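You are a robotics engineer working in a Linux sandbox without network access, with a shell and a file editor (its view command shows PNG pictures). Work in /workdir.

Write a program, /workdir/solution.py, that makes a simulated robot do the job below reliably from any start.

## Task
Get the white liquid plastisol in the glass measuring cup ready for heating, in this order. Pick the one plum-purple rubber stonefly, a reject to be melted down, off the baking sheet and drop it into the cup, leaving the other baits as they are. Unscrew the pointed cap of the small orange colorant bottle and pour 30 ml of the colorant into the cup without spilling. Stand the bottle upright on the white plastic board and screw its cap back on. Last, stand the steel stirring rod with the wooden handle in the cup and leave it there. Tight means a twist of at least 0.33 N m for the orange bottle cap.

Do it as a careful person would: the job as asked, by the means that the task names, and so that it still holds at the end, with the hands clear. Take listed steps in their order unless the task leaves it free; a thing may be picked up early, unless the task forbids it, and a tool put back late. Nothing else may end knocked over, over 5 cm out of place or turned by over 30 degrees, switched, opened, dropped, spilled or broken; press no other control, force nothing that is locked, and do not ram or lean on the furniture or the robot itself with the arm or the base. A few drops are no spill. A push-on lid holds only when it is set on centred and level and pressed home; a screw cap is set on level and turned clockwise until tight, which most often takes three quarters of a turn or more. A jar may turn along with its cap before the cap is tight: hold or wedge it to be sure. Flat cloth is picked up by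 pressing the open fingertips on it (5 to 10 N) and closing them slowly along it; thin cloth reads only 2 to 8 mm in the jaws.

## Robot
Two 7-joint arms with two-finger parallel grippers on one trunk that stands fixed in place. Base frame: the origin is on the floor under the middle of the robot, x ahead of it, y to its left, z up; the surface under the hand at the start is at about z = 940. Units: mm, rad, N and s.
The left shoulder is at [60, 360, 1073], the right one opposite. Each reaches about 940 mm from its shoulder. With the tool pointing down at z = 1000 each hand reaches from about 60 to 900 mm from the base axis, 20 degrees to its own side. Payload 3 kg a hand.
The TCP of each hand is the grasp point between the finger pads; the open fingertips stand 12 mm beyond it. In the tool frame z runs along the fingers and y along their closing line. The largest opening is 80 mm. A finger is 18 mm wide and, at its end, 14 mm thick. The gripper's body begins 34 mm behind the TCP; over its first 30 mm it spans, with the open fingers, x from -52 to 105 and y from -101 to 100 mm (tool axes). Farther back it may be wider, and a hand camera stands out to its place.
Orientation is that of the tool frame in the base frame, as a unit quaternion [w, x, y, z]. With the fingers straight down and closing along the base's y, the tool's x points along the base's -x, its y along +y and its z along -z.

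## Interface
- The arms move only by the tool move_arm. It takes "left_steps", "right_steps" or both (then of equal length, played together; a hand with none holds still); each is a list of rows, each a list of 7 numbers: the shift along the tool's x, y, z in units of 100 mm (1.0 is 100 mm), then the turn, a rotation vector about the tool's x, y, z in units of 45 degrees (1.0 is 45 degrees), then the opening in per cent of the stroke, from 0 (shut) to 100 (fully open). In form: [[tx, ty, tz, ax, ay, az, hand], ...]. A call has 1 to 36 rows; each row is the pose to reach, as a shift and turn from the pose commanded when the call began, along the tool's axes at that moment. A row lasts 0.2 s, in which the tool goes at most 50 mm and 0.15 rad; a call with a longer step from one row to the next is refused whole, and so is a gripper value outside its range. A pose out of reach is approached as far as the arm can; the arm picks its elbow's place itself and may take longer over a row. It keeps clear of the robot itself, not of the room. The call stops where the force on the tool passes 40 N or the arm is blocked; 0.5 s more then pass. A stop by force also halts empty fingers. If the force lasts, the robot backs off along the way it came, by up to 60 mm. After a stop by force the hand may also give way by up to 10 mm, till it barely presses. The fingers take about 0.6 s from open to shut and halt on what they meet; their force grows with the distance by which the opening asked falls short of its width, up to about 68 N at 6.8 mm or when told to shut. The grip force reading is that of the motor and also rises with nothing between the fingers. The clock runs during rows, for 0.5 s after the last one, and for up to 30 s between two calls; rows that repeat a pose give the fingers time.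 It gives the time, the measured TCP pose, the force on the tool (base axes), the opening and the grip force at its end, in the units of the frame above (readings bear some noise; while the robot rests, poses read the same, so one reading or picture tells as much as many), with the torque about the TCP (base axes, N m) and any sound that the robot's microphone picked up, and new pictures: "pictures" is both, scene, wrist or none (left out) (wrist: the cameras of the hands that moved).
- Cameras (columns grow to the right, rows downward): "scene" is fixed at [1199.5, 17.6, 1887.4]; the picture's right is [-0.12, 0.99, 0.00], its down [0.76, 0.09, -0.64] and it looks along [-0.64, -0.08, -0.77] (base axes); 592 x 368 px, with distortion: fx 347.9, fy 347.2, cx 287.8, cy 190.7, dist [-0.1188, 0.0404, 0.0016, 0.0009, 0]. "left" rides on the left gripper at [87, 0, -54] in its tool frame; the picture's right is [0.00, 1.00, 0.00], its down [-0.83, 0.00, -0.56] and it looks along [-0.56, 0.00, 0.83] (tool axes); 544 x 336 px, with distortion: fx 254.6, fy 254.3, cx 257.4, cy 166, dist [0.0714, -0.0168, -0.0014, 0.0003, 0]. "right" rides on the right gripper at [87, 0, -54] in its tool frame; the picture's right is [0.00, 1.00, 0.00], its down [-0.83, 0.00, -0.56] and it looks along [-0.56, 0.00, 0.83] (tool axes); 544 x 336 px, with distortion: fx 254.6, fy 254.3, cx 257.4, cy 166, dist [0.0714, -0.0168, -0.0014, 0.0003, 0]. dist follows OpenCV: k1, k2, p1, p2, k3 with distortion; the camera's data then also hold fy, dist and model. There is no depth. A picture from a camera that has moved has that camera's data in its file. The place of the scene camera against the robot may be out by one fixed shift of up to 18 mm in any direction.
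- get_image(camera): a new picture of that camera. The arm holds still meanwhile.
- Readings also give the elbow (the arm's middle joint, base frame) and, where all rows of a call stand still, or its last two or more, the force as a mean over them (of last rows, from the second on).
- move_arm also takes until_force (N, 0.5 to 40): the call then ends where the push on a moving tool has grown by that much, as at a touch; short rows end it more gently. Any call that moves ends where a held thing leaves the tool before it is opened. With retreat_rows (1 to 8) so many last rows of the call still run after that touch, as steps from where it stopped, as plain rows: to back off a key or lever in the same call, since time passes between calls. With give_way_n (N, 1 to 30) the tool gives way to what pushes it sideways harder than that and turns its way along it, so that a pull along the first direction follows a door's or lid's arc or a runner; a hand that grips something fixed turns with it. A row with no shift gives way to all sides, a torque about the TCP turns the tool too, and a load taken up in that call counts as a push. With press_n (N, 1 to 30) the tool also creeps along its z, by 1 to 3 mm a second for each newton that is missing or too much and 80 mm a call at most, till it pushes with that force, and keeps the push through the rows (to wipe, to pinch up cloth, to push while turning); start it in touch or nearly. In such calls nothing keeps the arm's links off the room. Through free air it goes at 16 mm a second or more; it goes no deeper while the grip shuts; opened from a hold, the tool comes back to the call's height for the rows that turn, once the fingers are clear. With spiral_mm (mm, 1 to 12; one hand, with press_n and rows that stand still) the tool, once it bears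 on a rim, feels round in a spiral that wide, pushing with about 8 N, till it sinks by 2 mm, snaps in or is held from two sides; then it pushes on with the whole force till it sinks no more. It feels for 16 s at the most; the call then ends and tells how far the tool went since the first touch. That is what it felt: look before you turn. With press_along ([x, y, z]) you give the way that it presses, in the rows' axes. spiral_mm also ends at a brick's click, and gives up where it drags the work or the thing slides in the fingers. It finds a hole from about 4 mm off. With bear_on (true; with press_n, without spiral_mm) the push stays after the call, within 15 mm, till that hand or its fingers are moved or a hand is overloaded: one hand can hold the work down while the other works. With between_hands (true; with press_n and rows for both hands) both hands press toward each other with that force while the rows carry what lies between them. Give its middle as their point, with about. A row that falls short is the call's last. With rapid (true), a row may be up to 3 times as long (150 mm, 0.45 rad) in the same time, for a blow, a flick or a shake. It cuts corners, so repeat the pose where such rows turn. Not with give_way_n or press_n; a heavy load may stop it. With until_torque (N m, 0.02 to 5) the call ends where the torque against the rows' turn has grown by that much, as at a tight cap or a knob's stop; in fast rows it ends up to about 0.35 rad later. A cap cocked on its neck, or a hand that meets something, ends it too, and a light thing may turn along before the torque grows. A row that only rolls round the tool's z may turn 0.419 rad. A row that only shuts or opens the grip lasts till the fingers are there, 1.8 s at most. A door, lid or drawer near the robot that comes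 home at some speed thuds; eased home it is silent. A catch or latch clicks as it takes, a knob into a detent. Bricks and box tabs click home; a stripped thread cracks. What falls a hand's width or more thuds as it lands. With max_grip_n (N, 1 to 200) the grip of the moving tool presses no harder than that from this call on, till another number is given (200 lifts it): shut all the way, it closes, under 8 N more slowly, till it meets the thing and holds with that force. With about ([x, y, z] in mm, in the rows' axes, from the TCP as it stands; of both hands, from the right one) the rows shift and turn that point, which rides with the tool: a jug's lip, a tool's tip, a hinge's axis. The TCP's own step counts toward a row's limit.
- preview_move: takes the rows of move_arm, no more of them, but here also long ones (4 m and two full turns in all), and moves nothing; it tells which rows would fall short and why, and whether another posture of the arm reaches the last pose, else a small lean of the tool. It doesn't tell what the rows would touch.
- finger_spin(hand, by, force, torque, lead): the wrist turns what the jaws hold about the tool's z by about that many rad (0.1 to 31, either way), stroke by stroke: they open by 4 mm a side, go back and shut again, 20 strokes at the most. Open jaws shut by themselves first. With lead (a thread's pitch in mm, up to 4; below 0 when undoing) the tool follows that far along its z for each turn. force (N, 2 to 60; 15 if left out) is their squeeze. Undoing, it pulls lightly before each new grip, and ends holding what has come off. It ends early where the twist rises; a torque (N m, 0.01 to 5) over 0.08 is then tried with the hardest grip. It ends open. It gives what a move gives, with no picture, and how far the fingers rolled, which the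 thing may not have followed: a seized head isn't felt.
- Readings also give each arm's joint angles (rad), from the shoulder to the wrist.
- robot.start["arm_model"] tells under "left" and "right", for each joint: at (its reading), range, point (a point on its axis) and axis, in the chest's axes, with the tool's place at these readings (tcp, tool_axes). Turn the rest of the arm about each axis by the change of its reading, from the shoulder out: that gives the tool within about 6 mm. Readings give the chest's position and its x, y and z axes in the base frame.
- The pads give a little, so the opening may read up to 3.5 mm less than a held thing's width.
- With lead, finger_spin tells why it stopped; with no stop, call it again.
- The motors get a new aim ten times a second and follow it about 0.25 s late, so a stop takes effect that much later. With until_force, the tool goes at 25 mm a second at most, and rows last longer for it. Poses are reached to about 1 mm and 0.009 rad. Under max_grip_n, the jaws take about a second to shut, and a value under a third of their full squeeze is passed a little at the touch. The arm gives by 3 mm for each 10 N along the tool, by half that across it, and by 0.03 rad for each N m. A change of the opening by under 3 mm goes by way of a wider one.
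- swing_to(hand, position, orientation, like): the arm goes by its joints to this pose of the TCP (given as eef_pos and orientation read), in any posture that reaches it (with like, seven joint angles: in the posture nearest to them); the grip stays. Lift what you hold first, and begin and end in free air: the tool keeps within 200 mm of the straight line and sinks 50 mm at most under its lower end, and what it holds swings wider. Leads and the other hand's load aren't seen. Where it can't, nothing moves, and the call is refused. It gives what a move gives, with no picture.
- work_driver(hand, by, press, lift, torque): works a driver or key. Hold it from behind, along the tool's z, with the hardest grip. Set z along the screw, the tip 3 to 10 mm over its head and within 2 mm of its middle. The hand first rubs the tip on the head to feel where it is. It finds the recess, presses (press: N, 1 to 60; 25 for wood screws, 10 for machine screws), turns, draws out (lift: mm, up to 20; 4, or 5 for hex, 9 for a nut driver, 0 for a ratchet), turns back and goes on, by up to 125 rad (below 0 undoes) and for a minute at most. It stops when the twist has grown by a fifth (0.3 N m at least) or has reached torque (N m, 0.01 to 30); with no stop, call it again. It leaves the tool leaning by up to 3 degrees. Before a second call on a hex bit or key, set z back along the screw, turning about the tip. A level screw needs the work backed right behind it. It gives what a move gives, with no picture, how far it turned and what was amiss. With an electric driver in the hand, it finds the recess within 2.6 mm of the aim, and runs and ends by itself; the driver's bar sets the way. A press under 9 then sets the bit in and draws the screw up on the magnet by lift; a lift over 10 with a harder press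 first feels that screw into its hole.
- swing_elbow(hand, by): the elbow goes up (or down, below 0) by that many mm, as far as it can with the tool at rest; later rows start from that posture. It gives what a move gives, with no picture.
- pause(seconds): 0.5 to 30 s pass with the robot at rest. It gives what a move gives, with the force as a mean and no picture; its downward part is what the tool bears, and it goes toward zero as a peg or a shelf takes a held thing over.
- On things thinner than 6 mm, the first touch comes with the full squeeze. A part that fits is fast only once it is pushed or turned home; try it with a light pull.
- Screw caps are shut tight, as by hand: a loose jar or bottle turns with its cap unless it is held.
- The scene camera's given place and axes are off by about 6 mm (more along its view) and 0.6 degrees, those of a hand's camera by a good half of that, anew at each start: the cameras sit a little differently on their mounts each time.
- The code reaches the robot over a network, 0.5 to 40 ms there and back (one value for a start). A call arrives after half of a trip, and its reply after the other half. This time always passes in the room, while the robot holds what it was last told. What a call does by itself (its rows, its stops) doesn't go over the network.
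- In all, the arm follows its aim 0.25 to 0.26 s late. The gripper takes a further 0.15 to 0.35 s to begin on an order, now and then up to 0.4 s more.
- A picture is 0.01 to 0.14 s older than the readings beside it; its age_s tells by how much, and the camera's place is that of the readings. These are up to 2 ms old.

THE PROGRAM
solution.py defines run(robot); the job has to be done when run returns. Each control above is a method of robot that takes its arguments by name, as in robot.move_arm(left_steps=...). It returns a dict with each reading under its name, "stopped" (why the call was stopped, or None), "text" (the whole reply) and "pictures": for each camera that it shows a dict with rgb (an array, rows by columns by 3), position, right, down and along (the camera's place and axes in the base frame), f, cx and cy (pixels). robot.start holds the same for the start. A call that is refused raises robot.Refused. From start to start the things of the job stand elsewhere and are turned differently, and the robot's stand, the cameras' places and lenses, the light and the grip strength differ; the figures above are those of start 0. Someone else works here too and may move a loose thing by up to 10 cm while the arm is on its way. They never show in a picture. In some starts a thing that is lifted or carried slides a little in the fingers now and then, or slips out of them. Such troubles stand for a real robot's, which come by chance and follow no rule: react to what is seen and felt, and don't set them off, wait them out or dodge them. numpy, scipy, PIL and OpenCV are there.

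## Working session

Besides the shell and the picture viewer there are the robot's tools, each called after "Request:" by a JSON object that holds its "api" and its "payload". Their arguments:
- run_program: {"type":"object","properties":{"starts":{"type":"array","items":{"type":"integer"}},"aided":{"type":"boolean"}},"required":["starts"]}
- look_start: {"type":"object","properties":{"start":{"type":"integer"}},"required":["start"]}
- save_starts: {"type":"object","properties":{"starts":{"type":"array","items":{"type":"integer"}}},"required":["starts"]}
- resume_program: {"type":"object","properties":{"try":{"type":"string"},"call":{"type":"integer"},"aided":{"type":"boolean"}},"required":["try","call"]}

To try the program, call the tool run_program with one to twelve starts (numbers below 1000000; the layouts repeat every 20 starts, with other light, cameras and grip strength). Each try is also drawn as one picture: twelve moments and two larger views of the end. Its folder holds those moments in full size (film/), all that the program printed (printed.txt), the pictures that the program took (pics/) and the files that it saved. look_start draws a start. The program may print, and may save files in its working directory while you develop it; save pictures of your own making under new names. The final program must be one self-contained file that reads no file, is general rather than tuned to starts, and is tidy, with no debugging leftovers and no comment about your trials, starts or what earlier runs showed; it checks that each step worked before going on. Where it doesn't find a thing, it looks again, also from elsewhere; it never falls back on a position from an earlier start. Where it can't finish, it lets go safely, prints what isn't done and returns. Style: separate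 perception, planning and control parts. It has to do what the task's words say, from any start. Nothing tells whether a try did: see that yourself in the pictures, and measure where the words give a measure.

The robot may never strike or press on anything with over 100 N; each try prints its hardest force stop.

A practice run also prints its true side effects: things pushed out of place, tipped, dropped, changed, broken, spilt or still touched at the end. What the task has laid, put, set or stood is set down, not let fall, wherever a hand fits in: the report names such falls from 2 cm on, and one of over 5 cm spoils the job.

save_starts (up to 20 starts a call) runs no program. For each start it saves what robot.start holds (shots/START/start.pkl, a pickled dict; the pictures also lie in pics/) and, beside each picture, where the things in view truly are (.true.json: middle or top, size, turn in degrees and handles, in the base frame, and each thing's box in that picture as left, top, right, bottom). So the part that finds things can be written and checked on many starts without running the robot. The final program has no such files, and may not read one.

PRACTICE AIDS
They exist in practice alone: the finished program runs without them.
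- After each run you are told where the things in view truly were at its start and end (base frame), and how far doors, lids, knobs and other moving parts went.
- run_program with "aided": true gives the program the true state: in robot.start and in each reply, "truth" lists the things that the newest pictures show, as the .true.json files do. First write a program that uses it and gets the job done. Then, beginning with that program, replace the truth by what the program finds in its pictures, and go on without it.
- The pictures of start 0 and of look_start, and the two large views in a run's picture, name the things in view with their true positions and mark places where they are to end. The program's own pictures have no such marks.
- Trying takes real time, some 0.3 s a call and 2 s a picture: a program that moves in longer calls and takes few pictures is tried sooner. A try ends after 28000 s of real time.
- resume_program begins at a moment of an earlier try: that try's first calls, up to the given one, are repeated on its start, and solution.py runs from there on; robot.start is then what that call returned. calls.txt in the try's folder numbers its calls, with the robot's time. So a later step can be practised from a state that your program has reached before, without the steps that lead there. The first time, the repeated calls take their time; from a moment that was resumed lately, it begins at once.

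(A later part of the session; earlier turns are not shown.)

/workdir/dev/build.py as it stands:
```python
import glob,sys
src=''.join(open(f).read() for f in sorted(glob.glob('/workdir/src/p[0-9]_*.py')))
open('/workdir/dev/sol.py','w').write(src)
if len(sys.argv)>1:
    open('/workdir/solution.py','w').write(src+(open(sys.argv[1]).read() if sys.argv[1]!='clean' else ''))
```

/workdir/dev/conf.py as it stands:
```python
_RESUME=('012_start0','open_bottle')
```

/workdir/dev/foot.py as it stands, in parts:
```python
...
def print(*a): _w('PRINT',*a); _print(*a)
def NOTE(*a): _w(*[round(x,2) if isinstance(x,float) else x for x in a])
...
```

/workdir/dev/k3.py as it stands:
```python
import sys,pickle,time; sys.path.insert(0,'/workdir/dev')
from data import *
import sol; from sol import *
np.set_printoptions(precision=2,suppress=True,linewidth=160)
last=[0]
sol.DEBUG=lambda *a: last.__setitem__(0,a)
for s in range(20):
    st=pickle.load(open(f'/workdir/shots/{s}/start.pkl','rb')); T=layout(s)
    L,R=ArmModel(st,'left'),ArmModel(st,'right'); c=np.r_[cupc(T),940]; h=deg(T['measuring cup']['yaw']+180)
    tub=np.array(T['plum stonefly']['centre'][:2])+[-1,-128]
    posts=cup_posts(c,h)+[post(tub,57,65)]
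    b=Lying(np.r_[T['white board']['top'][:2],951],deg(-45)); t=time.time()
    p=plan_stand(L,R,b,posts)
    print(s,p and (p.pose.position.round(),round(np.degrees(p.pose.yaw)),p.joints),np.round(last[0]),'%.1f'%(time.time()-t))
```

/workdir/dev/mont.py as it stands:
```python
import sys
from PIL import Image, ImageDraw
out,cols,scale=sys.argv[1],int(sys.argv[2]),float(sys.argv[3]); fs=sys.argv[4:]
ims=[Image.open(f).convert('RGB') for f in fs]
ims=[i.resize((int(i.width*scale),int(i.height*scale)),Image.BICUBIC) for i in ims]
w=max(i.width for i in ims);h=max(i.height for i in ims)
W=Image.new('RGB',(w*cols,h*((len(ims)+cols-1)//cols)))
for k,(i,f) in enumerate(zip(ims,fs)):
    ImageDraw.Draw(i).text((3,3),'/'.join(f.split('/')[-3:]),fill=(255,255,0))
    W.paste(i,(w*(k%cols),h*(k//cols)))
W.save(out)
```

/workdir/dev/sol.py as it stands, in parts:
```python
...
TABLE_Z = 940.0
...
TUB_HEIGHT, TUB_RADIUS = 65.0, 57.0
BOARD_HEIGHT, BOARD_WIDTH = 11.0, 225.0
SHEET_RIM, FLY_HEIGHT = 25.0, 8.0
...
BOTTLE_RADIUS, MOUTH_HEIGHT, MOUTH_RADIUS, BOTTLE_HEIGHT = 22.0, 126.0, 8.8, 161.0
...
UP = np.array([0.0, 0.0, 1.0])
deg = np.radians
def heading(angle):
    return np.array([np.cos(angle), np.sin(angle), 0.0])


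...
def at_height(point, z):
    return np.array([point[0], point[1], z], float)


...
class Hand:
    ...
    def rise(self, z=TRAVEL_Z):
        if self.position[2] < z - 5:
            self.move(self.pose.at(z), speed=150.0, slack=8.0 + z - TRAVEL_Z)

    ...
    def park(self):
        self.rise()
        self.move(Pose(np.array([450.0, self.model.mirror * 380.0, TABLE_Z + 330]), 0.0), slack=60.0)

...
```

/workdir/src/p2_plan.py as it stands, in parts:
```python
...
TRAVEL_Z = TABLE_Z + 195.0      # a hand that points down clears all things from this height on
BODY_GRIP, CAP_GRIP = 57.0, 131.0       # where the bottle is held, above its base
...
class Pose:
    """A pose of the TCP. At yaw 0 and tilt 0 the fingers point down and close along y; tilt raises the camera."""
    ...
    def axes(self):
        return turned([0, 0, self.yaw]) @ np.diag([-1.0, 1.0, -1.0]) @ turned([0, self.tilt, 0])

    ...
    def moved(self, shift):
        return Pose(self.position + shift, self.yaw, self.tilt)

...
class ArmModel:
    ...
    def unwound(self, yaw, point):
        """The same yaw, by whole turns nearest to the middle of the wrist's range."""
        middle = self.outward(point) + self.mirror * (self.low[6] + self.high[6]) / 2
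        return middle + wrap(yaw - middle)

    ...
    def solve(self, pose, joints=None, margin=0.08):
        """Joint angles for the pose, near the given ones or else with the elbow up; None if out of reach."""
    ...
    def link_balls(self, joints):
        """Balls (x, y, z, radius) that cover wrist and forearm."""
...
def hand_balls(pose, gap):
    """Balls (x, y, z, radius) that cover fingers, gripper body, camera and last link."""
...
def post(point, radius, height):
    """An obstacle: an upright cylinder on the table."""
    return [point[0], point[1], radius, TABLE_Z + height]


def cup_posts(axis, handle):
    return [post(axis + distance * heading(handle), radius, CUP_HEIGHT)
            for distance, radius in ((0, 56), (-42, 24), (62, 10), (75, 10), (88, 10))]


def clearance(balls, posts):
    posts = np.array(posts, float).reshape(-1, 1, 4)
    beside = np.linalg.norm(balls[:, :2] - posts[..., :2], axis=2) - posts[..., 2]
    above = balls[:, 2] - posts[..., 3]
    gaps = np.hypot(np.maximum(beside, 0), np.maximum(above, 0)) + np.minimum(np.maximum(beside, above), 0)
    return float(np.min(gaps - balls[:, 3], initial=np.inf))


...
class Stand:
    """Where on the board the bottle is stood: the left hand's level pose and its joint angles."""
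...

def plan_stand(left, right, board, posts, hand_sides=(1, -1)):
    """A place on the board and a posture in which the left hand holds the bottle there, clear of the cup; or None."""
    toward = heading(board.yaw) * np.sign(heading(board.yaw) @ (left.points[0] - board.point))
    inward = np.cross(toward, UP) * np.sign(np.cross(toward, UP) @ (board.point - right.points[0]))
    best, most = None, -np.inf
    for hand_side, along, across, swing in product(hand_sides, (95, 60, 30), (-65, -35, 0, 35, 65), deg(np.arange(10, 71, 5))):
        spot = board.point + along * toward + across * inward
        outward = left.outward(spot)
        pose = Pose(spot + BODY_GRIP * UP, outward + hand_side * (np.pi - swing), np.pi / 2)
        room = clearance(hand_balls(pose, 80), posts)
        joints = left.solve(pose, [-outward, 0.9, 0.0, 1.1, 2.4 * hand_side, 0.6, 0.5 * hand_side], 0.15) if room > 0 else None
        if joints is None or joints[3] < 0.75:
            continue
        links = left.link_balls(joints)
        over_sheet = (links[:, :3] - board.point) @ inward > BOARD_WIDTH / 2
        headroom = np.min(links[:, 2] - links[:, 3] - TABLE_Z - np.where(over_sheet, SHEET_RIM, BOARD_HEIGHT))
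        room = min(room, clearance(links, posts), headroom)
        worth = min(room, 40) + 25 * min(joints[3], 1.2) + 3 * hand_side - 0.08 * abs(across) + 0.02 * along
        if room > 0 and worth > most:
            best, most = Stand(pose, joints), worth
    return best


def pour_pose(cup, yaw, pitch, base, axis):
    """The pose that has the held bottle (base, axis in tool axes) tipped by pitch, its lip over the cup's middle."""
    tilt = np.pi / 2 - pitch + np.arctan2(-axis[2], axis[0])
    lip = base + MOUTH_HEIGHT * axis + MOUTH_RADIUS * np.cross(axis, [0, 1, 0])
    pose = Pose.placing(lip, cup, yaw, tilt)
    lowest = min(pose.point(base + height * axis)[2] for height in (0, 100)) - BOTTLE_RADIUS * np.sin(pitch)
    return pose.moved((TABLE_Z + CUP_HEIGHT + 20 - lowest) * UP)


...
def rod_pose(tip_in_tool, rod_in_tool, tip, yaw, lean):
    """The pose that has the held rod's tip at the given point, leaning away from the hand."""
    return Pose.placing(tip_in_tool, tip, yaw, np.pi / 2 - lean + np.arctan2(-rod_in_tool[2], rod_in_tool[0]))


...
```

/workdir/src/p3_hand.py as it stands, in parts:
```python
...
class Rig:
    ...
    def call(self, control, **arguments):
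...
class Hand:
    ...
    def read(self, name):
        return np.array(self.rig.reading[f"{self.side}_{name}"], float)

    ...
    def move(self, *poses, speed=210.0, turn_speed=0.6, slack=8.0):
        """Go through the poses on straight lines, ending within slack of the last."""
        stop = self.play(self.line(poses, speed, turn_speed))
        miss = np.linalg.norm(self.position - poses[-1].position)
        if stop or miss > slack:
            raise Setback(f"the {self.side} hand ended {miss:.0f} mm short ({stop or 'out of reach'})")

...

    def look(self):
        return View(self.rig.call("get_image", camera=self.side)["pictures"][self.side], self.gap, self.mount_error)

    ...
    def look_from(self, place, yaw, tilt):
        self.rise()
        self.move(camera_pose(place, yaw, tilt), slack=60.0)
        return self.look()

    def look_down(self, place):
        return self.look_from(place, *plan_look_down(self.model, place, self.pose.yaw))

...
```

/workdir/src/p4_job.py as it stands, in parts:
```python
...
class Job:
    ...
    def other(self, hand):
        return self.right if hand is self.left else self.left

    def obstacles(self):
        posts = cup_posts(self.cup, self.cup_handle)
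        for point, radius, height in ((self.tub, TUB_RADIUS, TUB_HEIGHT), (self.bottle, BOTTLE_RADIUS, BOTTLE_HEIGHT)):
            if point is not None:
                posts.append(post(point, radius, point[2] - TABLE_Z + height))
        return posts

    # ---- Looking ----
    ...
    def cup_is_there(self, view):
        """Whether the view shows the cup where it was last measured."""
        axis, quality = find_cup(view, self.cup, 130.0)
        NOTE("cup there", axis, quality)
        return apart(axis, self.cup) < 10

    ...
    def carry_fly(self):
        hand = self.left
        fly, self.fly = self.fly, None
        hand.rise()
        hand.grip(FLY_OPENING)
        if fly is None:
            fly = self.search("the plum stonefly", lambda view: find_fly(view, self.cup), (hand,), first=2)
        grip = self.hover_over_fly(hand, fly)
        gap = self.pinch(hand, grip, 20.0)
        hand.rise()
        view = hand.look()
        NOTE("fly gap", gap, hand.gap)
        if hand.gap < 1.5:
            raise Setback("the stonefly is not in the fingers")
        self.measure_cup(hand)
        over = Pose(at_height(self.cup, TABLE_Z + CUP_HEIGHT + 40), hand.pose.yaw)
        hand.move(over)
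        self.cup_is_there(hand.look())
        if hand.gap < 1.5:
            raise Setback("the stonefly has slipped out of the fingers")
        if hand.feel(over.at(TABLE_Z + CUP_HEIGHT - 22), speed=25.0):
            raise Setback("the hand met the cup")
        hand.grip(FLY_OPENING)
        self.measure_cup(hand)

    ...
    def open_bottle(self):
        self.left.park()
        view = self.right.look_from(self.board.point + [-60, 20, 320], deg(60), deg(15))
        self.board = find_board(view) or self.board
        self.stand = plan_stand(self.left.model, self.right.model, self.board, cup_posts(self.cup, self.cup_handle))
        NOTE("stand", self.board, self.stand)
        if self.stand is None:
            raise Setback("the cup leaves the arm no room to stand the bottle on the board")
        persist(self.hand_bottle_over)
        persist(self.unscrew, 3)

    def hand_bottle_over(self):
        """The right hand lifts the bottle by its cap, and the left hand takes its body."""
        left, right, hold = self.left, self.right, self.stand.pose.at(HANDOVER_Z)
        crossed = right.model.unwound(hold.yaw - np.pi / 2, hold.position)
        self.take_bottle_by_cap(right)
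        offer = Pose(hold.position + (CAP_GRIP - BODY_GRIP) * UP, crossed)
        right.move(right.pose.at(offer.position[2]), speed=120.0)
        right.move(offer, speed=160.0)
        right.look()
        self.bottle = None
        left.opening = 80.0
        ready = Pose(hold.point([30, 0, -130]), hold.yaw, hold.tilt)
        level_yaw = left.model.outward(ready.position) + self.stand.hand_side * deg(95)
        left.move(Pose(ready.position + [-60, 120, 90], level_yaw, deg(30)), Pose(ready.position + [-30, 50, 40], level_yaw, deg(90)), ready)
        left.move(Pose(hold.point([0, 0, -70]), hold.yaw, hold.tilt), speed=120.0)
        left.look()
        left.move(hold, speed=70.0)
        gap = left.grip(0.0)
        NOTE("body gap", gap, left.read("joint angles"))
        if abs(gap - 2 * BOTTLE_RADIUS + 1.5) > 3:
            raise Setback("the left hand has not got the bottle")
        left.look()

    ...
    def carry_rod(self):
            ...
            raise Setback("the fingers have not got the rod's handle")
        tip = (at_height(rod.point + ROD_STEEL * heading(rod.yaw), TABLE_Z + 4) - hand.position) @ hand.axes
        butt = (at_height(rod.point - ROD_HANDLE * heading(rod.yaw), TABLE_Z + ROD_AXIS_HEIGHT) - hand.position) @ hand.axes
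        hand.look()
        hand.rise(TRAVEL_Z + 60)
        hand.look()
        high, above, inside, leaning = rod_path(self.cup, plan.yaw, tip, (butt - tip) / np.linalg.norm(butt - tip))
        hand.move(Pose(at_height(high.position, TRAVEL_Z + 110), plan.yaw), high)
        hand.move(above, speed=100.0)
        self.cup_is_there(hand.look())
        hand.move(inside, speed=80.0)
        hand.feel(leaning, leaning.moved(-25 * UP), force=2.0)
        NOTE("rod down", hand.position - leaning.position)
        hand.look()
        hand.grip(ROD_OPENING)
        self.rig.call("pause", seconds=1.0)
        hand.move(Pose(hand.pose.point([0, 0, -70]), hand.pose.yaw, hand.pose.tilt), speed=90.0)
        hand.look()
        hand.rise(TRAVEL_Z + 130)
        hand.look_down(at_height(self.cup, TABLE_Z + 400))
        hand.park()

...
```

Request:
{"api": "resume_program", "payload": {"try": "012_start0", "call": 46, "aided": true}}

```text
start 0: the program ran to its end; ended at 170 s after 40 calls; force stops 0; side effects: dropper orange is still touched; dropper orange/cap is still touched; sheet is still touched; tub/cap is still touched; picture: runs/013_start0/film.png
truly, at the start (base frame, mm): plum stonefly middle [739.0, 183.0, 947.0], turned 37.0 degrees; measuring cup middle [469.0, -47.0, 998.0], turned -126.0 degrees; orange colorant bottle middle [546.0, 64.0, 1003.0], turned 126.0 degrees; white board top [778.0, -297.0, 950.0], turned -45.0 degrees; stirring rod middle [374.0, 105.0, 948.0], turned 45.0 degrees; orange bottle cap middle [546.0, 64.0, 1080.0], turned 126.0 degrees; black stonefly middle [675.0, 321.0, 947.0], turned 10.0 degrees; tub lid middle [738.0, 55.0, 999.0], turned -45.0 degrees; black stonefly middle [695.0, 357.0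, 947.0], turned 5.0 degrees; brown stonefly middle [737.0, 324.0, 947.0], turned 125.0 degrees; brown stonefly middle [761.0, 288.0, 947.0], turned 105.0 degrees
truly, at the end (base frame, mm): measuring cup middle [469.0, -47.0, 998.0], turned -126.0 degrees; orange colorant bottle middle [711.0, -223.0, 1017.0], turned 128.0 degrees; white board top [778.0, -297.0, 950.0], turned -45.0 degrees; stirring rod middle [374.0, 105.0, 948.0], turned 45.0 degrees; orange bottle cap middle [687.0, -419.0, 1250.0], turned -135.0 degrees; plastic board middle [778.0, -297.0, 945.0], turned -45.0 degrees; tool drawer middle [856.0, -309.0, 835.0], slid to 0.0 (shut 0.0, open 300.0); olive grub middle [877.0, -4.0, 949.0], turned -43.0 degrees; tub lid middle [744.0, 56.0, 999.0], turned -44.0 degrees; bait tub middle [744.0, 56.0, 974.0], turned -44.0 degrees; amber grub middle [809.0, 45.0, 949.0]; olive grub middle [891.0, 10.0, 949.0], turned -44.0 degrees; olive grub middle [834.0, 59.0, 949.0], turned -43.0 degrees; hook drawer middle [553.0, -7.0, 835.0], slid to 0.0 (shut 0.0, open 300.0); olive grub middle [906.0, 23.0, 949.0], turned -43.0 degrees; olive grub middle [848.0, 73.0, 949.0], turned -43.0 degrees
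truly, parts that move: hook drawer slides from 0 (shut) to 300 (open) mm: 0 at the start, 0 to 0 on the way, 0 at the end; tool drawer slides from 0 (shut) to 300 (open) mm: 0 at the start, 0 to 0 on the way, 0 at the end
Not done: standing the bottle on the board; screwing the cap on; standing the rod in the cup. Reason: the left hand was stopped (stopped in row 14 (left hand): the arm was blocked (hand on something outside); the commanded pose is now the measured one).
```

```bash
cd /workdir; cat runs/013_start0/log.txt | cut -c1-330
```

```text
[46 0s 106] === step open_bottle
[48 81s 114]   ! move_arm ['right hand out of reach, approached as far as the arm can: row 9 (row 9: the arm is stretched; short by 26.0 mm and 0.07 rad)']
[49 81s 115]   pic right gap 0.0 fly [456 -64 950] y-32 t60 | cup [469 -47 998] y-126 t0 | bottle [ 546   64 1003] y126 t0 | rod [374 105 948] y45 t0 | cap [ 546   64 1080] y126 t0
[49 81s 120] stand Lying(point=array([ 776.36, -289.92,  951.  ]), yaw=np.float64(2.356194490192345)) Stand(pose=Pose(position=array([ 709.19, -222.75, 1008.  ]), yaw=np.float64(1.7991245210063302), tilt=1.5707963267948966), joints=array([0.62, 0.91, 0.02, 1.22, 2.11, 0.86, 0.8 ]))
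[52 92s 137]   pic right gap 47.8 fly [456 -64 950] y-32 t60 | cup [469 -47 998] y-126 t0 | bottle [ 546   64 1003] y126 t0 | rod [374 105 948] y45 t0 | cap [ 546   64 1080] y126 t0 r[ 1.   1.9 47.4]
[52 92s 137]    dbg q 0.72 0.66
[52 92s 137] bottle [546.24  63.47 940.  ]
[55 99s 150]   pic right gap 47.8 fly [456 -64 950] y-32 t60 | cup [469 -47 998] y-126 t0 | bottle [ 546   64 1003] y126 t0 | rod [374 105 948] y45 t0 | cap [ 546   64 1080] y126 t0 r[-0.2  1.5 46. ]
[55 99s 150]    dbg q 0.96 0.65
[55 99s 150] bottle [545.09  65.65 940.  ]
[58 103s 159] cap gap 22.6
[59 103s 160]   pic right gap 22.6 fly [456 -64 950] y-32 t60 | cup [469 -47 998] y-126 t0 | bottle [ 546   64 1003] y126 t1 r[-0.3 -1.4 67.9] | rod [374 105 948] y45 t0 | cap [ 546   65 1080] y126 t1 r[-0.2 -0.2 -9.1]
[62 108s 174]   pic right gap 22.6 fly [456 -64 950] y-32 t60 | cup [469 -47 998] y-126 t0 | bottle [ 711 -222 1143] y129 t1 r[-0.5 -0.7 67.7] | rod [374 105 948] y45 t0 | cap [ 710 -221 1220] y129 t1 r[ 0.2 -0.1 -9.3]
[66 116s 192]   pic left gap 79.5 fly [456 -64 950] y-32 t60 | cup [469 -47 998] y-126 t0 | bottle [ 711 -222 1142] y129 t1 l[ 7.1 -1.4 68.4] r[-0.5 -0.4 68.3] | rod [374 105 948] y45 t0 | cap [ 710 -221 1219] y129 t1 l[84.1 -0.6 67.1] r[ 0.1  0.2 -8.7]
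[68 120s 202] body gap 42.8 [0.29 0.83 0.59 1.19 1.68 0.56 0.94]
[69 120s 203]   pic left gap 42.8 fly [456 -64 950] y-32 t60 | cup [469 -47 998] y-126 t0 | bottle [ 710 -222 1143] y129 t1 l[ 7.4 -0.4  0.1] r[ 0.2 -0.6 67.8] | rod [374 105 948] y45 t0 | cap [ 710 -221 1220] y129 t1 l[84.4 -0.5 -0.5] r[ 0.1 -0.3 -9.2]
[72 145s 266]   ! finger_spin ['fingers rolled: -4.887', 'strokes: 3', 'stopped: it has come off its thread and is still held']
[72 145s 266] unscrew ['fingers rolled: -4.887', 'strokes: 3', 'stopped: it has come off its thread and is still held'] [ 0.6 -0.3 81.9]
[73 145s 267]   pic right gap 23.1 fly [456 -64 950] y-32 t60 | cup [469 -47 998] y-126 t0 | bottle [ 709 -222 1143] y129 t1 l[7.6 0.3 0.2] r[-0.5 -0.5 74.3] | rod [374 105 948] y45 t0 | cap [ 710 -222 1228] y49 t1 l[92.6 -0.6  0.8] r[  0.2   0.  -10.7]
[75 146s 273]   pic left gap 42.8 fly [456 -64 950] y-32 t60 | cup [469 -47 998] y-126 t0 | bottle [ 709 -222 1143] y129 t1 l[7.5 0.3 0.2] r[  0.6  -0.9 109. ] | rod [374 105 948] y45 t0 | cap [ 709 -223 1262] y49 t1 r[ -0.1   0.2 -10. ]
[78 153s 294]   pic right gap 22.8 fly [456 -64 950] y-32 t60 | cup [469 -47 998] y-126 t0 | bottle [ 709 -222 1143] y129 t1 l[7.6 0.2 0.2] | rod [374 105 948] y45 t0 | cap [ 686 -419 1251] y-135 t1 r[  0.1  -0.1 -10.3]
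[78 153s 294] === step pour
[80 158s 313]   pic left gap 42.7 fly [456 -64 950] y-32 t60 | cup [469 -47 998] y-126 t0 | bottle [ 492  -19 1127] y96 t60 l[7.2 0.2 0.4] | rod [374 105 948] y45 t0 | cap [ 687 -419 1251] y-135 t1 r[ -0.8   0.5 -10.5]
[80 158s 313] cup there [455.51 -66.96 940.  ] 0.65
[82 160s 319]   pic left gap 42.7 fly [456 -64 950] y-32 t60 | cup [469 -47 998] y-126 t0 | bottle [ 496  -15 1115] y114 t74 l[ 7.1 -0.4 -0. ] | rod [374 105 948] y45 t0 | cap [ 687 -419 1251] y-135 t1 r[ -0.8   0.5 -10.4]
[83 165s 335] === step stand_bottle
[84 165s 337]   pic left gap 42.7 fly [456 -64 950] y-32 t60 | cup [469 -47 998] y-126 t0 | bottle [ 709 -224 1142] y128 t0 l[7.4 0.2 0.2] | rod [374 105 948] y45 t0 | cap [ 687 -419 1250] y-135 t1 r[-0.7  0.7 -9.9]
[86 170s 356]   ! move_arm ['the left wrist leant on something, up to 47 N', 'hardest press of base, trunk or arm so far: 47 N', 'stops so far: 1', 'stopped in row 14 (left hand): the arm was blocked (hand on something outside); the commanded pose is now the measured one']
[86 170s 356] PRINT Not done: standing the bottle on the board; screwing the cap on; standing the rod in the cup. Reason: the left hand was stopped (stopped in row 14 (left hand): the arm was blocked (hand on something outside); the commanded pose is now the measured one).
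```

View /workdir/runs/013_start0/film.png

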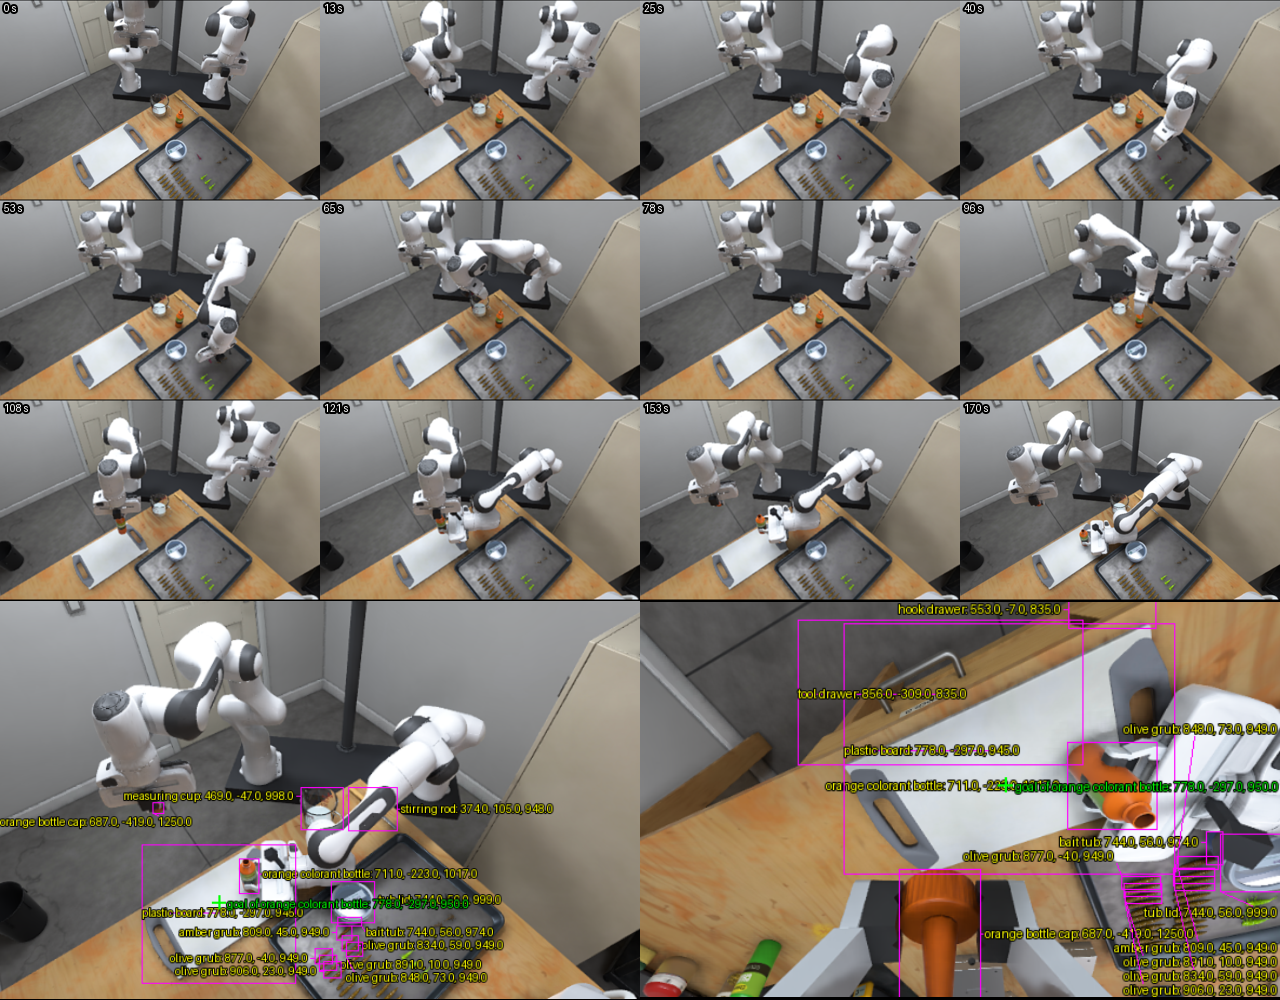

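```bash
cd /workdir; python3 - <<'E'
s=open('src/p2_plan.py').read()
old=s[s.index('def plan_stand'):s.index('def pour_pose')]
new='''def board_directions(left, board):
    """Along the board toward the left shoulder, and across it toward the baking sheet."""
    toward = heading(board.yaw) * np.sign(heading(board.yaw) @ (left.points[0] - board.point))
    return toward, np.cross(toward, UP)


def stand_room(left, pose, joints, board, posts):
    """How far the left arm stays from the obstacles, the board and the sheet's rim when it holds the bottle there."""
    hand, links = hand_balls(pose, 80), left.link_balls(joints)
    low = np.vstack([hand[(hand[:, :3] - pose.position) @ pose.axes[:, 2] < -100], links])
    beside = np.maximum(BOARD_WIDTH / 2 + 5 - (low[:, :3] - board.point) @ board_directions(left, board)[1], 0)
    to_rim = np.hypot(beside, low[:, 2] - TABLE_Z - SHEET_RIM) - low[:, 3] - 3
    to_board = links[:, 2] - links[:, 3] - board.point[2]
    return min(clearance(np.vstack([hand, links]), posts), to_rim.min(), to_board.min())


def plan_stand(left, board, posts):
    """A place on the board and a posture in which the left hand holds the bottle there, clear of all else; or None."""
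    toward, inward = board_directions(left, board)
    best, most = None, -np.inf
    for hand_side, along, across, swing in product((1, -1), (95, 60, 30), (-65, -35, 0, 35), deg(np.arange(10, 61, 5))):
        spot = board.point + along * toward + across * inward
        outward = left.outward(spot)
        pose = Pose(spot + BODY_GRIP * UP, outward + hand_side * (np.pi - swing), np.pi / 2)
        if clearance(hand_balls(pose, 80), posts) < 0:
            continue
        joints = left.solve(pose, [-outward, 0.9, 0.0, 1.1, 2.4 * hand_side, 0.6, 0.5 * hand_side], 0.15)
        if joints is None or joints[3] < 0.75:
            continue
        room = stand_room(left, pose, joints, board, posts)
        worth = min(room, 35) + 25 * min(joints[3], 1.2) + 3 * hand_side - 0.08 * abs(across) + 0.02 * along
        if room > 0 and worth > most:
            best, most = Stand(pose, joints), worth
    return best


'''
s=s.replace(old,new); open('src/p2_plan.py','w').write(s)
s=open('src/p3_hand.py').read()
s=s.replace('''    def look(self):''','''    def raise_elbow(self):
        self.rig.call("swing_elbow", hand=self.side, by=150.0)

    def look(self):''')
open('src/p3_hand.py','w').write(s)
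s=open('src/p4_job.py').read()
s=s.replace("plan_stand(self.left.model, self.right.model, self.board, cup_posts(self.cup, self.cup_handle))","plan_stand(self.left.model, self.board, self.obstacles(with_bottle=False))")
s=s.replace('''    def obstacles(self):
        posts = cup_posts(self.cup, self.cup_handle)
        for point, radius, height in ((self.tub, TUB_RADIUS, TUB_HEIGHT), (self.bottle, BOTTLE_RADIUS, BOTTLE_HEIGHT)):
            if point is not None:
                posts.append(post(point, radius, point[2] - TABLE_Z + height))
        return posts
''','''    def obstacles(self, with_bottle=True):
        posts = cup_posts(self.cup, self.cup_handle)
        if self.tub is not None:
            posts.append(post(self.tub, TUB_RADIUS, TUB_HEIGHT))
        if with_bottle:
            posts.append(post(self.bottle, BOTTLE_RADIUS, self.bottle[2] - TABLE_Z + BOTTLE_HEIGHT))
        return posts
''')
s=s.replace("        self.bottle = None\n        left.opening","        left.opening")
s=s.replace('''        left.move(Pose(hold.point([0, 0, -70]), hold.yaw, hold.tilt), speed=120.0)
''','''        NOTE("ready", left.read("joint angles"), left.read("elbow"))
        left.raise_elbow()
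        NOTE("ready", left.read("joint angles"), left.read("elbow"))
        left.move(Pose(hold.point([0, 0, -70]), hold.yaw, hold.tilt), speed=120.0)
''')
s=s.replace('''        hand.look()
        hand.move(pose.moved(22 * UP), speed=90.0)
''','''        NOTE("stand", hand.read("joint angles"), hand.read("elbow"))
        hand.raise_elbow()
        NOTE("stand", hand.read("joint angles"), hand.read("elbow"))
        hand.look()
        hand.move(pose.moved(22 * UP), speed=90.0)
        NOTE("room", stand_room(hand.model, pose, hand.model.solve(pose, hand.read("joint angles")), self.board, self.obstacles(False)))
''')
s=s.replace("self.right.look_from(self.board.point + [-60, 20, 320], deg(60), deg(15))","self.right.look_down(self.board.point + [-50, 20, 320])")
open('src/p4_job.py','w').write(s)
s=open('dev/k3.py').read()
s=s.replace("plan_stand(L,R,b,posts)","plan_stand(L,b,posts)").replace("np.round(last[0])","p and round(stand_room(L,p.pose,p.joints,b,posts))")
open('dev/k3.py','w').write(s)
E
python3 dev/build.py dev/foot.py; python3 dev/k3.py
```

```text
0 (array([ 736., -255., 1008.]), 128, array([0.73, 1.06, 0.  , 0.89, 2.69, 0.42, 0.41])) 28 3.0
1 (array([ 696., -266., 1008.]), 115, array([0.73, 0.94, 0.02, 1.12, 2.43, 0.61, 0.59])) 36 1.3
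2 (array([ 651., -219., 1008.]), 121, array([0.69, 0.7 , 0.06, 1.53, 2.67, 0.71, 0.33])) 42 1.3
3 (array([ 686., -255., 1008.]), -189, array([ 0.89,  0.93, -0.02,  1.18, -2.1 ,  0.85, -0.82])) 3 2.4
4 (array([ 686., -255., 1008.]), 121, array([0.72, 0.88, 0.04, 1.23, 2.61, 0.59, 0.43])) 44 2.8
5 (array([ 675., -244., 1008.]), 121, array([0.71, 0.82, 0.05, 1.33, 2.63, 0.63, 0.39])) 42 1.3
6 (array([ 651., -219., 1008.]), 121, array([0.69, 0.7 , 0.06, 1.54, 2.67, 0.71, 0.33])) 39 1.3
7 (array([ 711., -208., 1008.]), 119, array([0.64, 0.83, 0.04, 1.32, 2.48, 0.68, 0.51])) 39 1.3
8 (array([ 696., -266., 1008.]), 115, array([0.73, 0.94, 0.02, 1.12, 2.43, 0.61, 0.59])) 29 1.1
9 (array([ 696., -195., 1008.]), 124, array([0.63, 0.75, 0.06, 1.44, 2.65, 0.67, 0.35])) 47 1.0
10 (array([ 686., -255., 1008.]), 121, array([0.72, 0.88, 0.04, 1.23, 2.61, 0.59, 0.43])) 44 2.7
11 (array([ 650., -220., 1008.]), 121, array([0.69, 0.7 , 0.06, 1.53, 2.67, 0.71, 0.33])) 44 1.3
12 (array([ 629., -170., 1008.]), -188, array([ 0.91,  0.61, -0.04,  1.72, -2.2 ,  1.  , -0.61])) 27 0.9
13 (array([ 686., -184., 1008.]), 124, array([0.63, 0.71, 0.06, 1.52, 2.66, 0.7 , 0.33])) 49 1.4
14 (array([ 675., -173., 1008.]), 119, array([0.61, 0.67, 0.06, 1.6 , 2.54, 0.77, 0.42])) 42 1.2
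15 (array([ 690., -230., 1008.]), 112, array([0.67, 0.83, 0.03, 1.32, 2.35, 0.74, 0.61])) 38 1.3
16 (array([ 675., -244., 1008.]), 120, array([0.71, 0.82, 0.05, 1.33, 2.63, 0.63, 0.39])) 41 1.3
17 (array([ 697., -265., 1008.]), 116, array([0.73, 0.94, 0.02, 1.12, 2.43, 0.61, 0.59])) 36 1.1
18 (array([ 690., -301., 1008.]), 109, array([0.76, 1.06, 0.  , 0.94, 2.24, 0.63, 0.79])) 20 2.7
19 (array([ 675., -244., 1008.]), 120, array([0.71, 0.82, 0.05, 1.33, 2.63, 0.63, 0.39])) 43 1.2
```

Request:
{"api": "resume_program", "payload": {"try": "012_start0", "call": 46, "aided": true}}

```text
start 0: the program ran to its end; ended at 304 s after 88 calls; force stops 0; side effects: none; picture: runs/014_start0/film.png
truly, at the start (base frame, mm): plum stonefly middle [739.0, 183.0, 947.0], turned 37.0 degrees; measuring cup middle [469.0, -47.0, 998.0], turned -126.0 degrees; orange colorant bottle middle [546.0, 64.0, 1003.0], turned 126.0 degrees; white board top [778.0, -297.0, 950.0], turned -45.0 degrees; stirring rod middle [374.0, 105.0, 948.0], turned 45.0 degrees; orange bottle cap middle [546.0, 64.0, 1080.0], turned 126.0 degrees; black stonefly middle [675.0, 321.0, 947.0], turned 10.0 degrees; tub lid middle [738.0, 55.0, 999.0], turned -45.0 degrees; black stonefly middle [695.0, 357.0, 947.0], turned 5.0 degrees; brown stonefly middle [737.0, 324.0, 947.0], turned 125.0 degrees; brown stonefly middle [761.0, 288.0, 947.0], turned 105.0 degrees
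truly, at the end (base frame, mm): measuring cup middle [469.0, -47.0, 998.0], turned -126.0 degrees; orange colorant bottle middle [735.0, -247.0, 1014.0], turned 152.0 degrees; white board top [778.0, -297.0, 950.0], turned -45.0 degrees; stirring rod middle [425.0, -74.0, 1035.0], turned 16.0 degrees; orange bottle cap middle [735.0, -247.0, 1091.0], turned 46.0 degrees; brown stonefly middle [737.0, 324.0, 947.0], turned 125.0 degrees
truly, parts that move: hook drawer slides from 0 (shut) to 300 (open) mm: 0 at the start, 0 to 0 on the way, 0 at the end; tool drawer slides from 0 (shut) to 300 (open) mm: 0 at the start, 0 to 0 on the way, 0 at the end
Done.
```

```bash
cd /workdir; cat > dev/lg.py <<'E'
import sys,re,glob
# compact log: drop unchanged truth entries
for d in sys.argv[1:]:
  for f in sorted(glob.glob('/workdir/runs/%s*/log.txt'%d)):
    print('#####',f.split('/')[-2]); last={}
    for l in open(f):
        l=l.rstrip().replace('np.float64','').replace('array','').replace('Lying','L').replace('point=','').replace('position=','')
        l=re.sub(r'(\d\.\d\d)\d+',r'\1',l); l=re.sub(r' +',' ',l)
        m=re.match(r'(.*pic \w+ gap [\d.-]+) ?(.*)',l)
        if m:
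            out=[]
            for e in m.group(2).split(' | '):
                k=e.split(' ')[0]
                if last.get(k)!=e: out.append(e)
                last[k]=e
            if out: print(m.group(1),' | '.join(out))
        elif 'changed by as much' in l or 'dbg q' in l: pass
        else: print(l[:300])
E
python3 dev/lg.py 014
```

```text
##### 014_start0
[46 0s 1] === step open_bottle
[49 82s 17] pic right gap 0.0 cup [469 -47 998] y-126 t0 | bottle [ 546 64 1003] y126 t0 | rod [374 105 948] y45 t0 | cap [ 546 64 1080] y126 t0
[49 82s 19] stand L(([ 777.22, -288.64, 951. ]), yaw=(2.35)) Stand(pose=Pose(([ 734.79, -246.21, 1008. ]), yaw=(2.23), tilt=1.57), joints=([0.72, 1.02, 0.01, 0.96, 2.71, 0.44, 0.38]))
[53 94s 45] pic right gap 47.8 cap [ 546 64 1080] y126 t0 r[ 1. 2.3 46.7]
[53 94s 46] bottle [545.9 63.43 940. ]
[56 101s 61] pic right gap 47.8 cap [ 546 64 1080] y126 t0 r[-0.1 0.4 46.4]
[56 101s 61] bottle [544.92 65.63 940. ]
[59 106s 71] cap gap 23.2
[60 106s 72] pic right gap 23.2 bottle [ 546 64 1003] y126 t0 r[ 0.6 -0.6 67.9] | cap [ 546 65 1080] y126 t0 r[ 0.4 0.4 -9.1]
[63 111s 89] pic right gap 23.2 bottle [ 735 -247 1141] y154 t1 r[ 0.7 0.3 68.2] | cap [ 734 -247 1218] y154 t1 r[ 1.2 0.4 -8.8]
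[65 119s 109] ready [0.16 0.43 0.62 1.63 2.69 0.41 0.16] [ 244.2 285.7 1332.3]
[66 120s 112] ! swing_elbow ['left hand out of reach, approached as far as the arm can: row 1']
[66 120s 112] ready [0.35 0.39 0.39 1.64 2.68 0.45 0.27] [ 230. 263.9 1338.1]
[68 121s 117] pic left gap 79.8 bottle [ 735 -248 1141] y153 t1 l[ 5.3 1. 70.8] r[ 0.6 -0.8 68.3] | cap [ 734 -247 1218] y153 t1 l[82.3 1.2 69.6] r[ 0.4 0.2 -8.7]
[70 125s 128] body gap 42.7 [0.58 0.97 0.37 0.78 2.41 0.16 0.42]
[71 125s 129] pic left gap 42.7 bottle [ 734 -247 1142] y154 t1 l[ 7.3 0.2 -0. ] r[ 0.6 0.1 67.4] | cap [ 734 -247 1218] y154 t1 l[83.3 0.1 0.4] r[ 0.3 0. -8.6]
[74 164s 241] ! finger_spin ['fingers rolled: -7.67', 'strokes: 3', 'stopped: it has come off its thread and is still held']
[74 164s 241] unscrew ['fingers rolled: -7.67', 'strokes: 3', 'stopped: it has come off its thread and is still held'] [ 0.4 -0.7 83.3]
[75 164s 243] pic right gap 22.9 bottle [ 734 -247 1143] y153 t0 l[6.9 0. 0.5] r[-0.3 -0.7 76.4] | cap [ 734 -248 1229] y-127 t0 l[92.9 0.5 1.8] r[-0.4 0.6 -9.6]
[77 166s 250] pic left gap 42.7 bottle [ 734 -247 1143] y153 t0 l[6.8 0. 0.5] | cap [ 733 -247 1265] y-127 t0 r[-0.8 -0.3 -9.5]
[80 173s 274] pic right gap 22.8 bottle [ 734 -247 1143] y153 t0 l[ 6.8 -0.1 0.5] | cap [ 687 -419 1250] y45 t0 r[ 0. 0.3 -9.6]
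[80 173s 274] === step pour
[82 178s 303] pic left gap 42.7 bottle [ 493 -18 1126] y96 t60 l[ 6.4 -0.5 0.6] | cap [ 687 -419 1250] y45 t0 r[-0.2 0.3 -9.3]
[82 178s 303] cup there [457.01 -65.96 940. ] 0.65
[84 180s 309] pic left gap 42.7 bottle [ 495 -16 1113] y115 t75 l[ 7. -0.3 1.1] | cap [ 687 -419 1250] y45 t0 r[-0.2 0.4 -9.3]
[85 185s 337] === step stand_bottle
[85 185s 337] stand [0.56 0.99 0.44 0.76 2.36 0.13 0.41] [ 301. 167.3 1180.3]
[86 186s 341] ! swing_elbow ['left hand out of reach, approached as far as the arm can: row 1']
[86 186s 341] stand [0.62 0.95 0.27 0.8 2.4 0.17 0.51] [ 293. 161.2 1189.8]
[87 186s 342] pic left gap 42.7 bottle [ 736 -246 1141] y153 t1 l[6.6 0.1 0.8] | cap [ 687 -419 1250] y45 t0 r[-0.3 -0. -9.4]
[88 188s 349] room 26.78
[89 191s 360] stood True [ 0.11 0.01 -0.8 ] [0.59 1.04 0.24 0.94 2.65 0.4 0.24]
[93 195s 396] pic left gap 42.8 bottle [ 735 -246 1014] y153 t0 l[ 6.9 -0.1 -0. ] | cap [ 687 -419 1250] y45 t0 r[-0.4 0. -9.4]
[93 195s 396] === step close_bottle
[96 200s 446] pic right gap 22.8 cap [ 735 -246 1142] y163 t1 r[-0.6 -0.2 -9.5]
[98 204s 463] cap set True [ 0.4 0.9 138. ]
[99 244s 725] ! finger_spin ['fingers rolled: 8.57', 'strokes: 5', 'stopped: the twist at the wrist rose to the torque asked for']
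[99 244s 725] screw ['fingers rolled: 8.57', 'strokes: 5', 'stopped: the twist at the wrist rose to the torque asked for'] [ -0.4 -0.6 130.8]
[100 244s 727] pic left gap 42.7 bottle [ 735 -246 1014] y152 t0 l[ 6.9 -0.3 -0.2] r[-0.1 0.7 67.8] | cap [ 735 -246 1091] y46 t0 l[83.9 -0.4 -0.1] r[-0.6 0.7 -9.2]
[107 260s 841] === step stand_rod
[109 262s 859] pic left gap 79.5 bottle [ 735 -247 1014] y152 t0 | cap [ 735 -247 1091] y46 t0
[109 262s 864] rod? L(([347.48, 80.4 , 951. ]), yaw=0.75) 1.94
[109 262s 864] rod L(([347.48, 80.4 , 951. ]), yaw=0.75) RodPlan(side='left', grip=Pose(([317.02, 51.49, 955. ]), yaw=(0.75), tilt=(-0.13)), yaw=(0.22))
[113 272s 940] pic left gap 34.6 rod [374 105 948] y45 t0 l[-68.3 -1.1 77.2]
[113 272s 941] rod close L(([349.64, 81.79, 951. ]), yaw=0.75) 1.71
[117 278s 992] rod gap 17.2
[118 278s 994] pic left gap 17.2 rod [374 105 948] y44 t0 l[-74.2 1.4 17. ]
[120 281s 1017] pic left gap 17.2 rod [ 375 104 1189] y44 t0 l[-74.3 0.4 16.4]
[123 286s 1064] pic left gap 17.2 rod [ 465 -64 1181] y179 t92 l[-75.1 1. 16.3]
[123 286s 1064] cup there [336.51 70.04 940. ] 0.25
[125 292s 1115] rod down [ 0.7 1.08 -14.15]
[126 292s 1118] pic left gap 17.2 rod [ 458 -64 1056] y15 t76 l[-73.9 1. 17. ]
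[130 297s 1153] pic left gap 34.4 rod [ 425 -74 1035] y16 t51
[131 299s 1168] ! move_arm ['left hand out of reach, approached as far as the arm can: row 4 (row 4: the arm is stretched; short by 29.0 mm and 0.0 rad)']
[134 304s 1214] PRINT Done.
```

```bash
cd /workdir; ls runs/014_start0/pics/*.png | xargs -n1 basename | tr '\n' ' '; python3 dev/mont.py /tmp/m.png 4 0.8 $(ls runs/014_start0/pics/*.png | tail -20)
```

```text
059_left.png 063_right.png 069_right.png 073_right.png 077_right.png 081_right.png 087_left.png 091_left.png 097_right.png 099_left.png 102_right.png 105_left.png 107_left.png 110_left.png 117_left.png 121_right.png 126_left.png 136_left.png 140_left.png 146_left.png 148_left.png 151_left.png 155_left.png 159_left.png 162_left.png 
```

View /tmp/m.png

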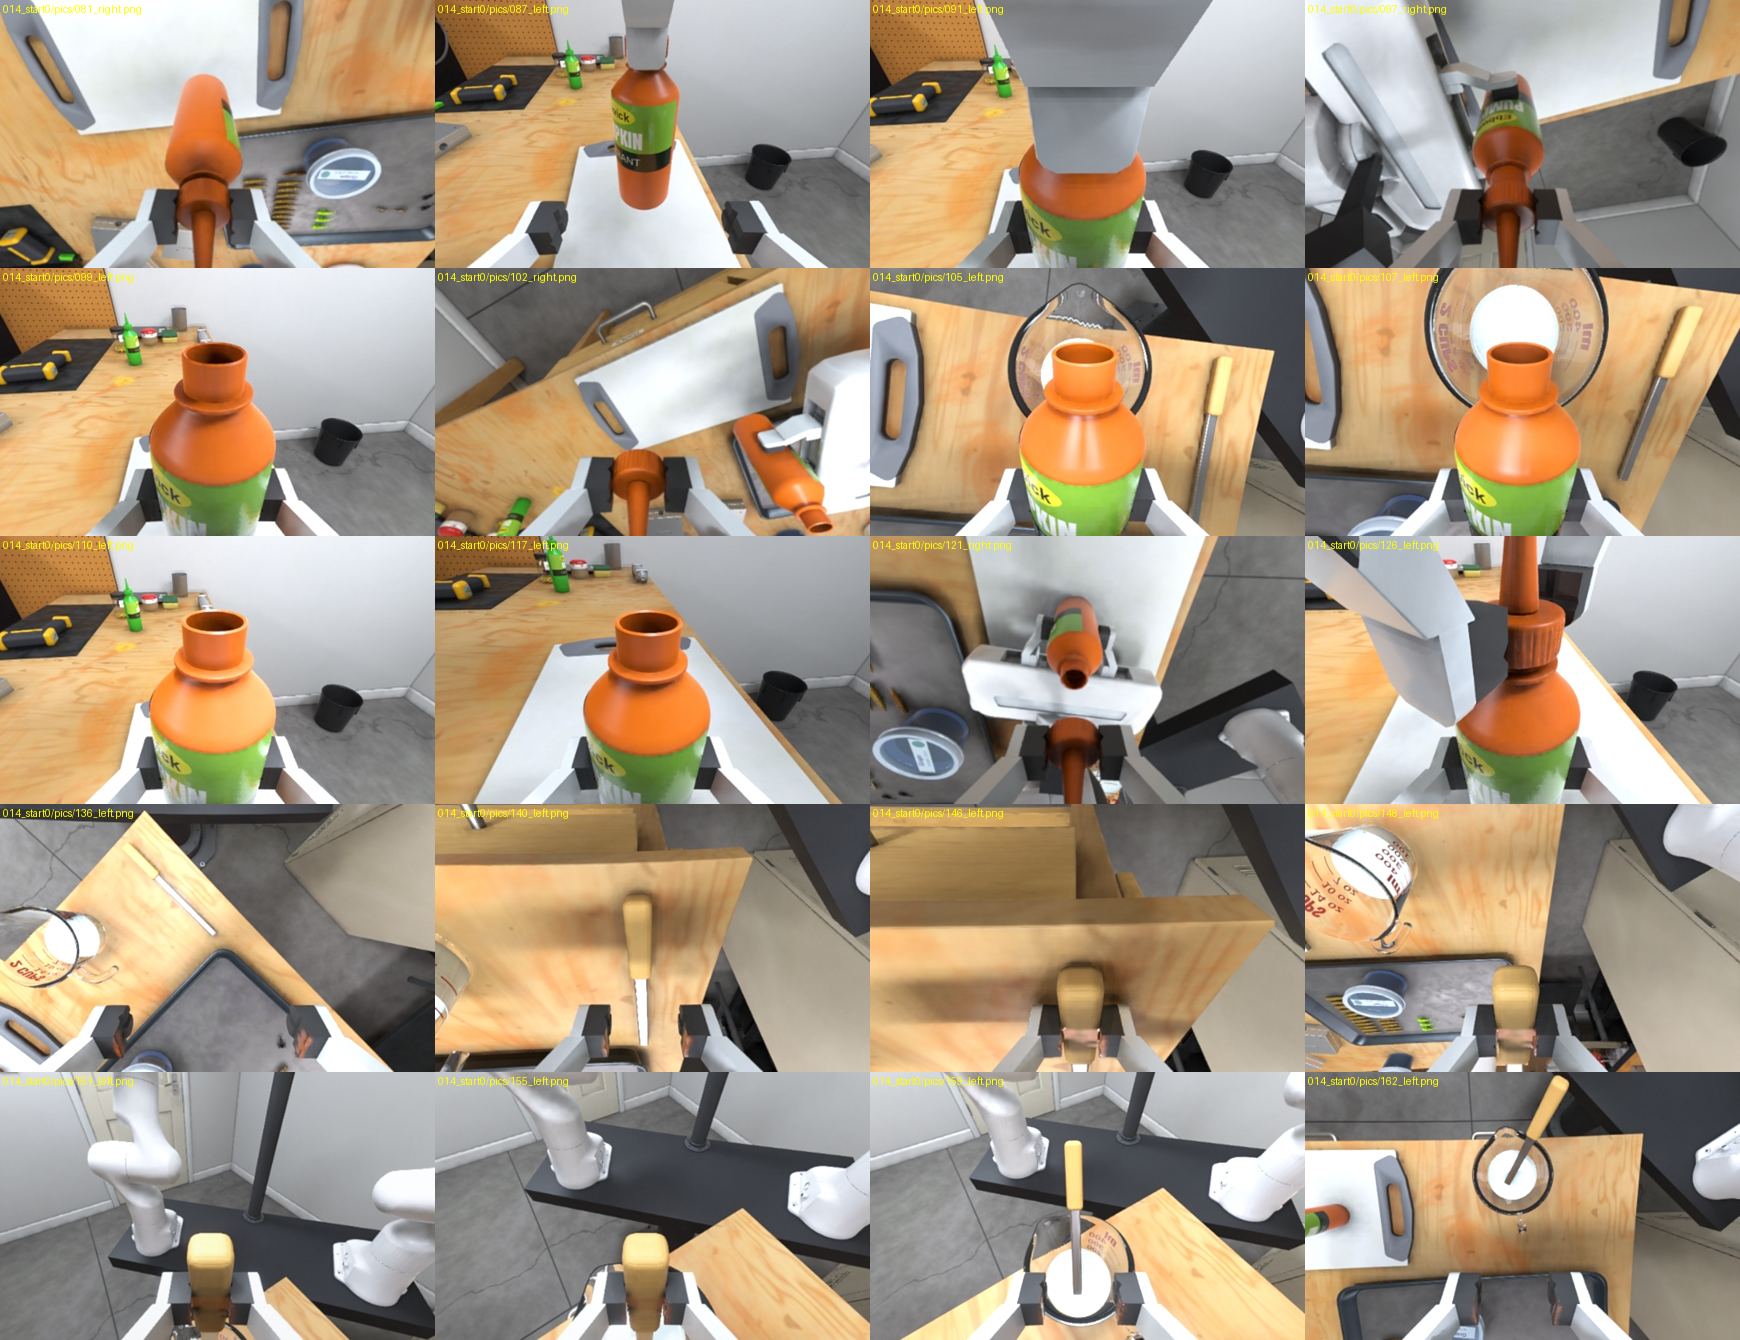

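```bash
cd /workdir; sed -i 's/np.pi \/ 2 - pitch + np.arctan2(-axis\[2\], axis\[0\])/np.pi \/ 2 - pitch + np.arctan2(axis[2], axis[0])/; s/np.pi \/ 2 - lean + np.arctan2(-rod_in_tool\[2\], rod_in_tool\[0\])/np.pi \/ 2 - lean + np.arctan2(rod_in_tool[2], rod_in_tool[0])/' src/p2_plan.py; grep -n "arctan2(axis\|arctan2(rod" src/p2_plan.py
python3 - <<'E'
s=open('/workdir/src/p4_job.py').read()
s=s.replace('''        hand.move(above, speed=100.0)
        self.cup_is_there(hand.look())
''','''        hand.move(above, speed=100.0)
        watcher = self.other(hand)
        yaw = plan.yaw + hand.model.mirror * np.pi / 2
        self.cup_is_there(watcher.look_from(self.cup - 260 * heading(yaw) + 300 * UP, watcher.model.unwound(yaw + np.pi, self.cup), deg(85)))
        watcher.park()
''') if False else s
s=s.replace("        self.cup_is_there(hand.look())\n        hand.move(inside","        hand.look()\n        hand.move(inside")
s=s.replace('''        hand.rise(TRAVEL_Z + 130)
        hand.look_down(at_height(self.cup, TABLE_Z + 400))''','''        hand.move(Pose(hand.position + 110 * UP, plan.yaw, deg(25)), slack=40.0)
        hand.look_down(at_height(self.cup, TABLE_Z + 420))''')
open('/workdir/src/p4_job.py','w').write(s)
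E
echo "" > dev/conf.py; python3 dev/build.py dev/foot.py
```

```text
208:    tilt = np.pi / 2 - pitch + np.arctan2(axis[2], axis[0])
225:    return Pose.placing(tip_in_tool, tip, yaw, np.pi / 2 - lean + np.arctan2(rod_in_tool[2], rod_in_tool[0]))
```

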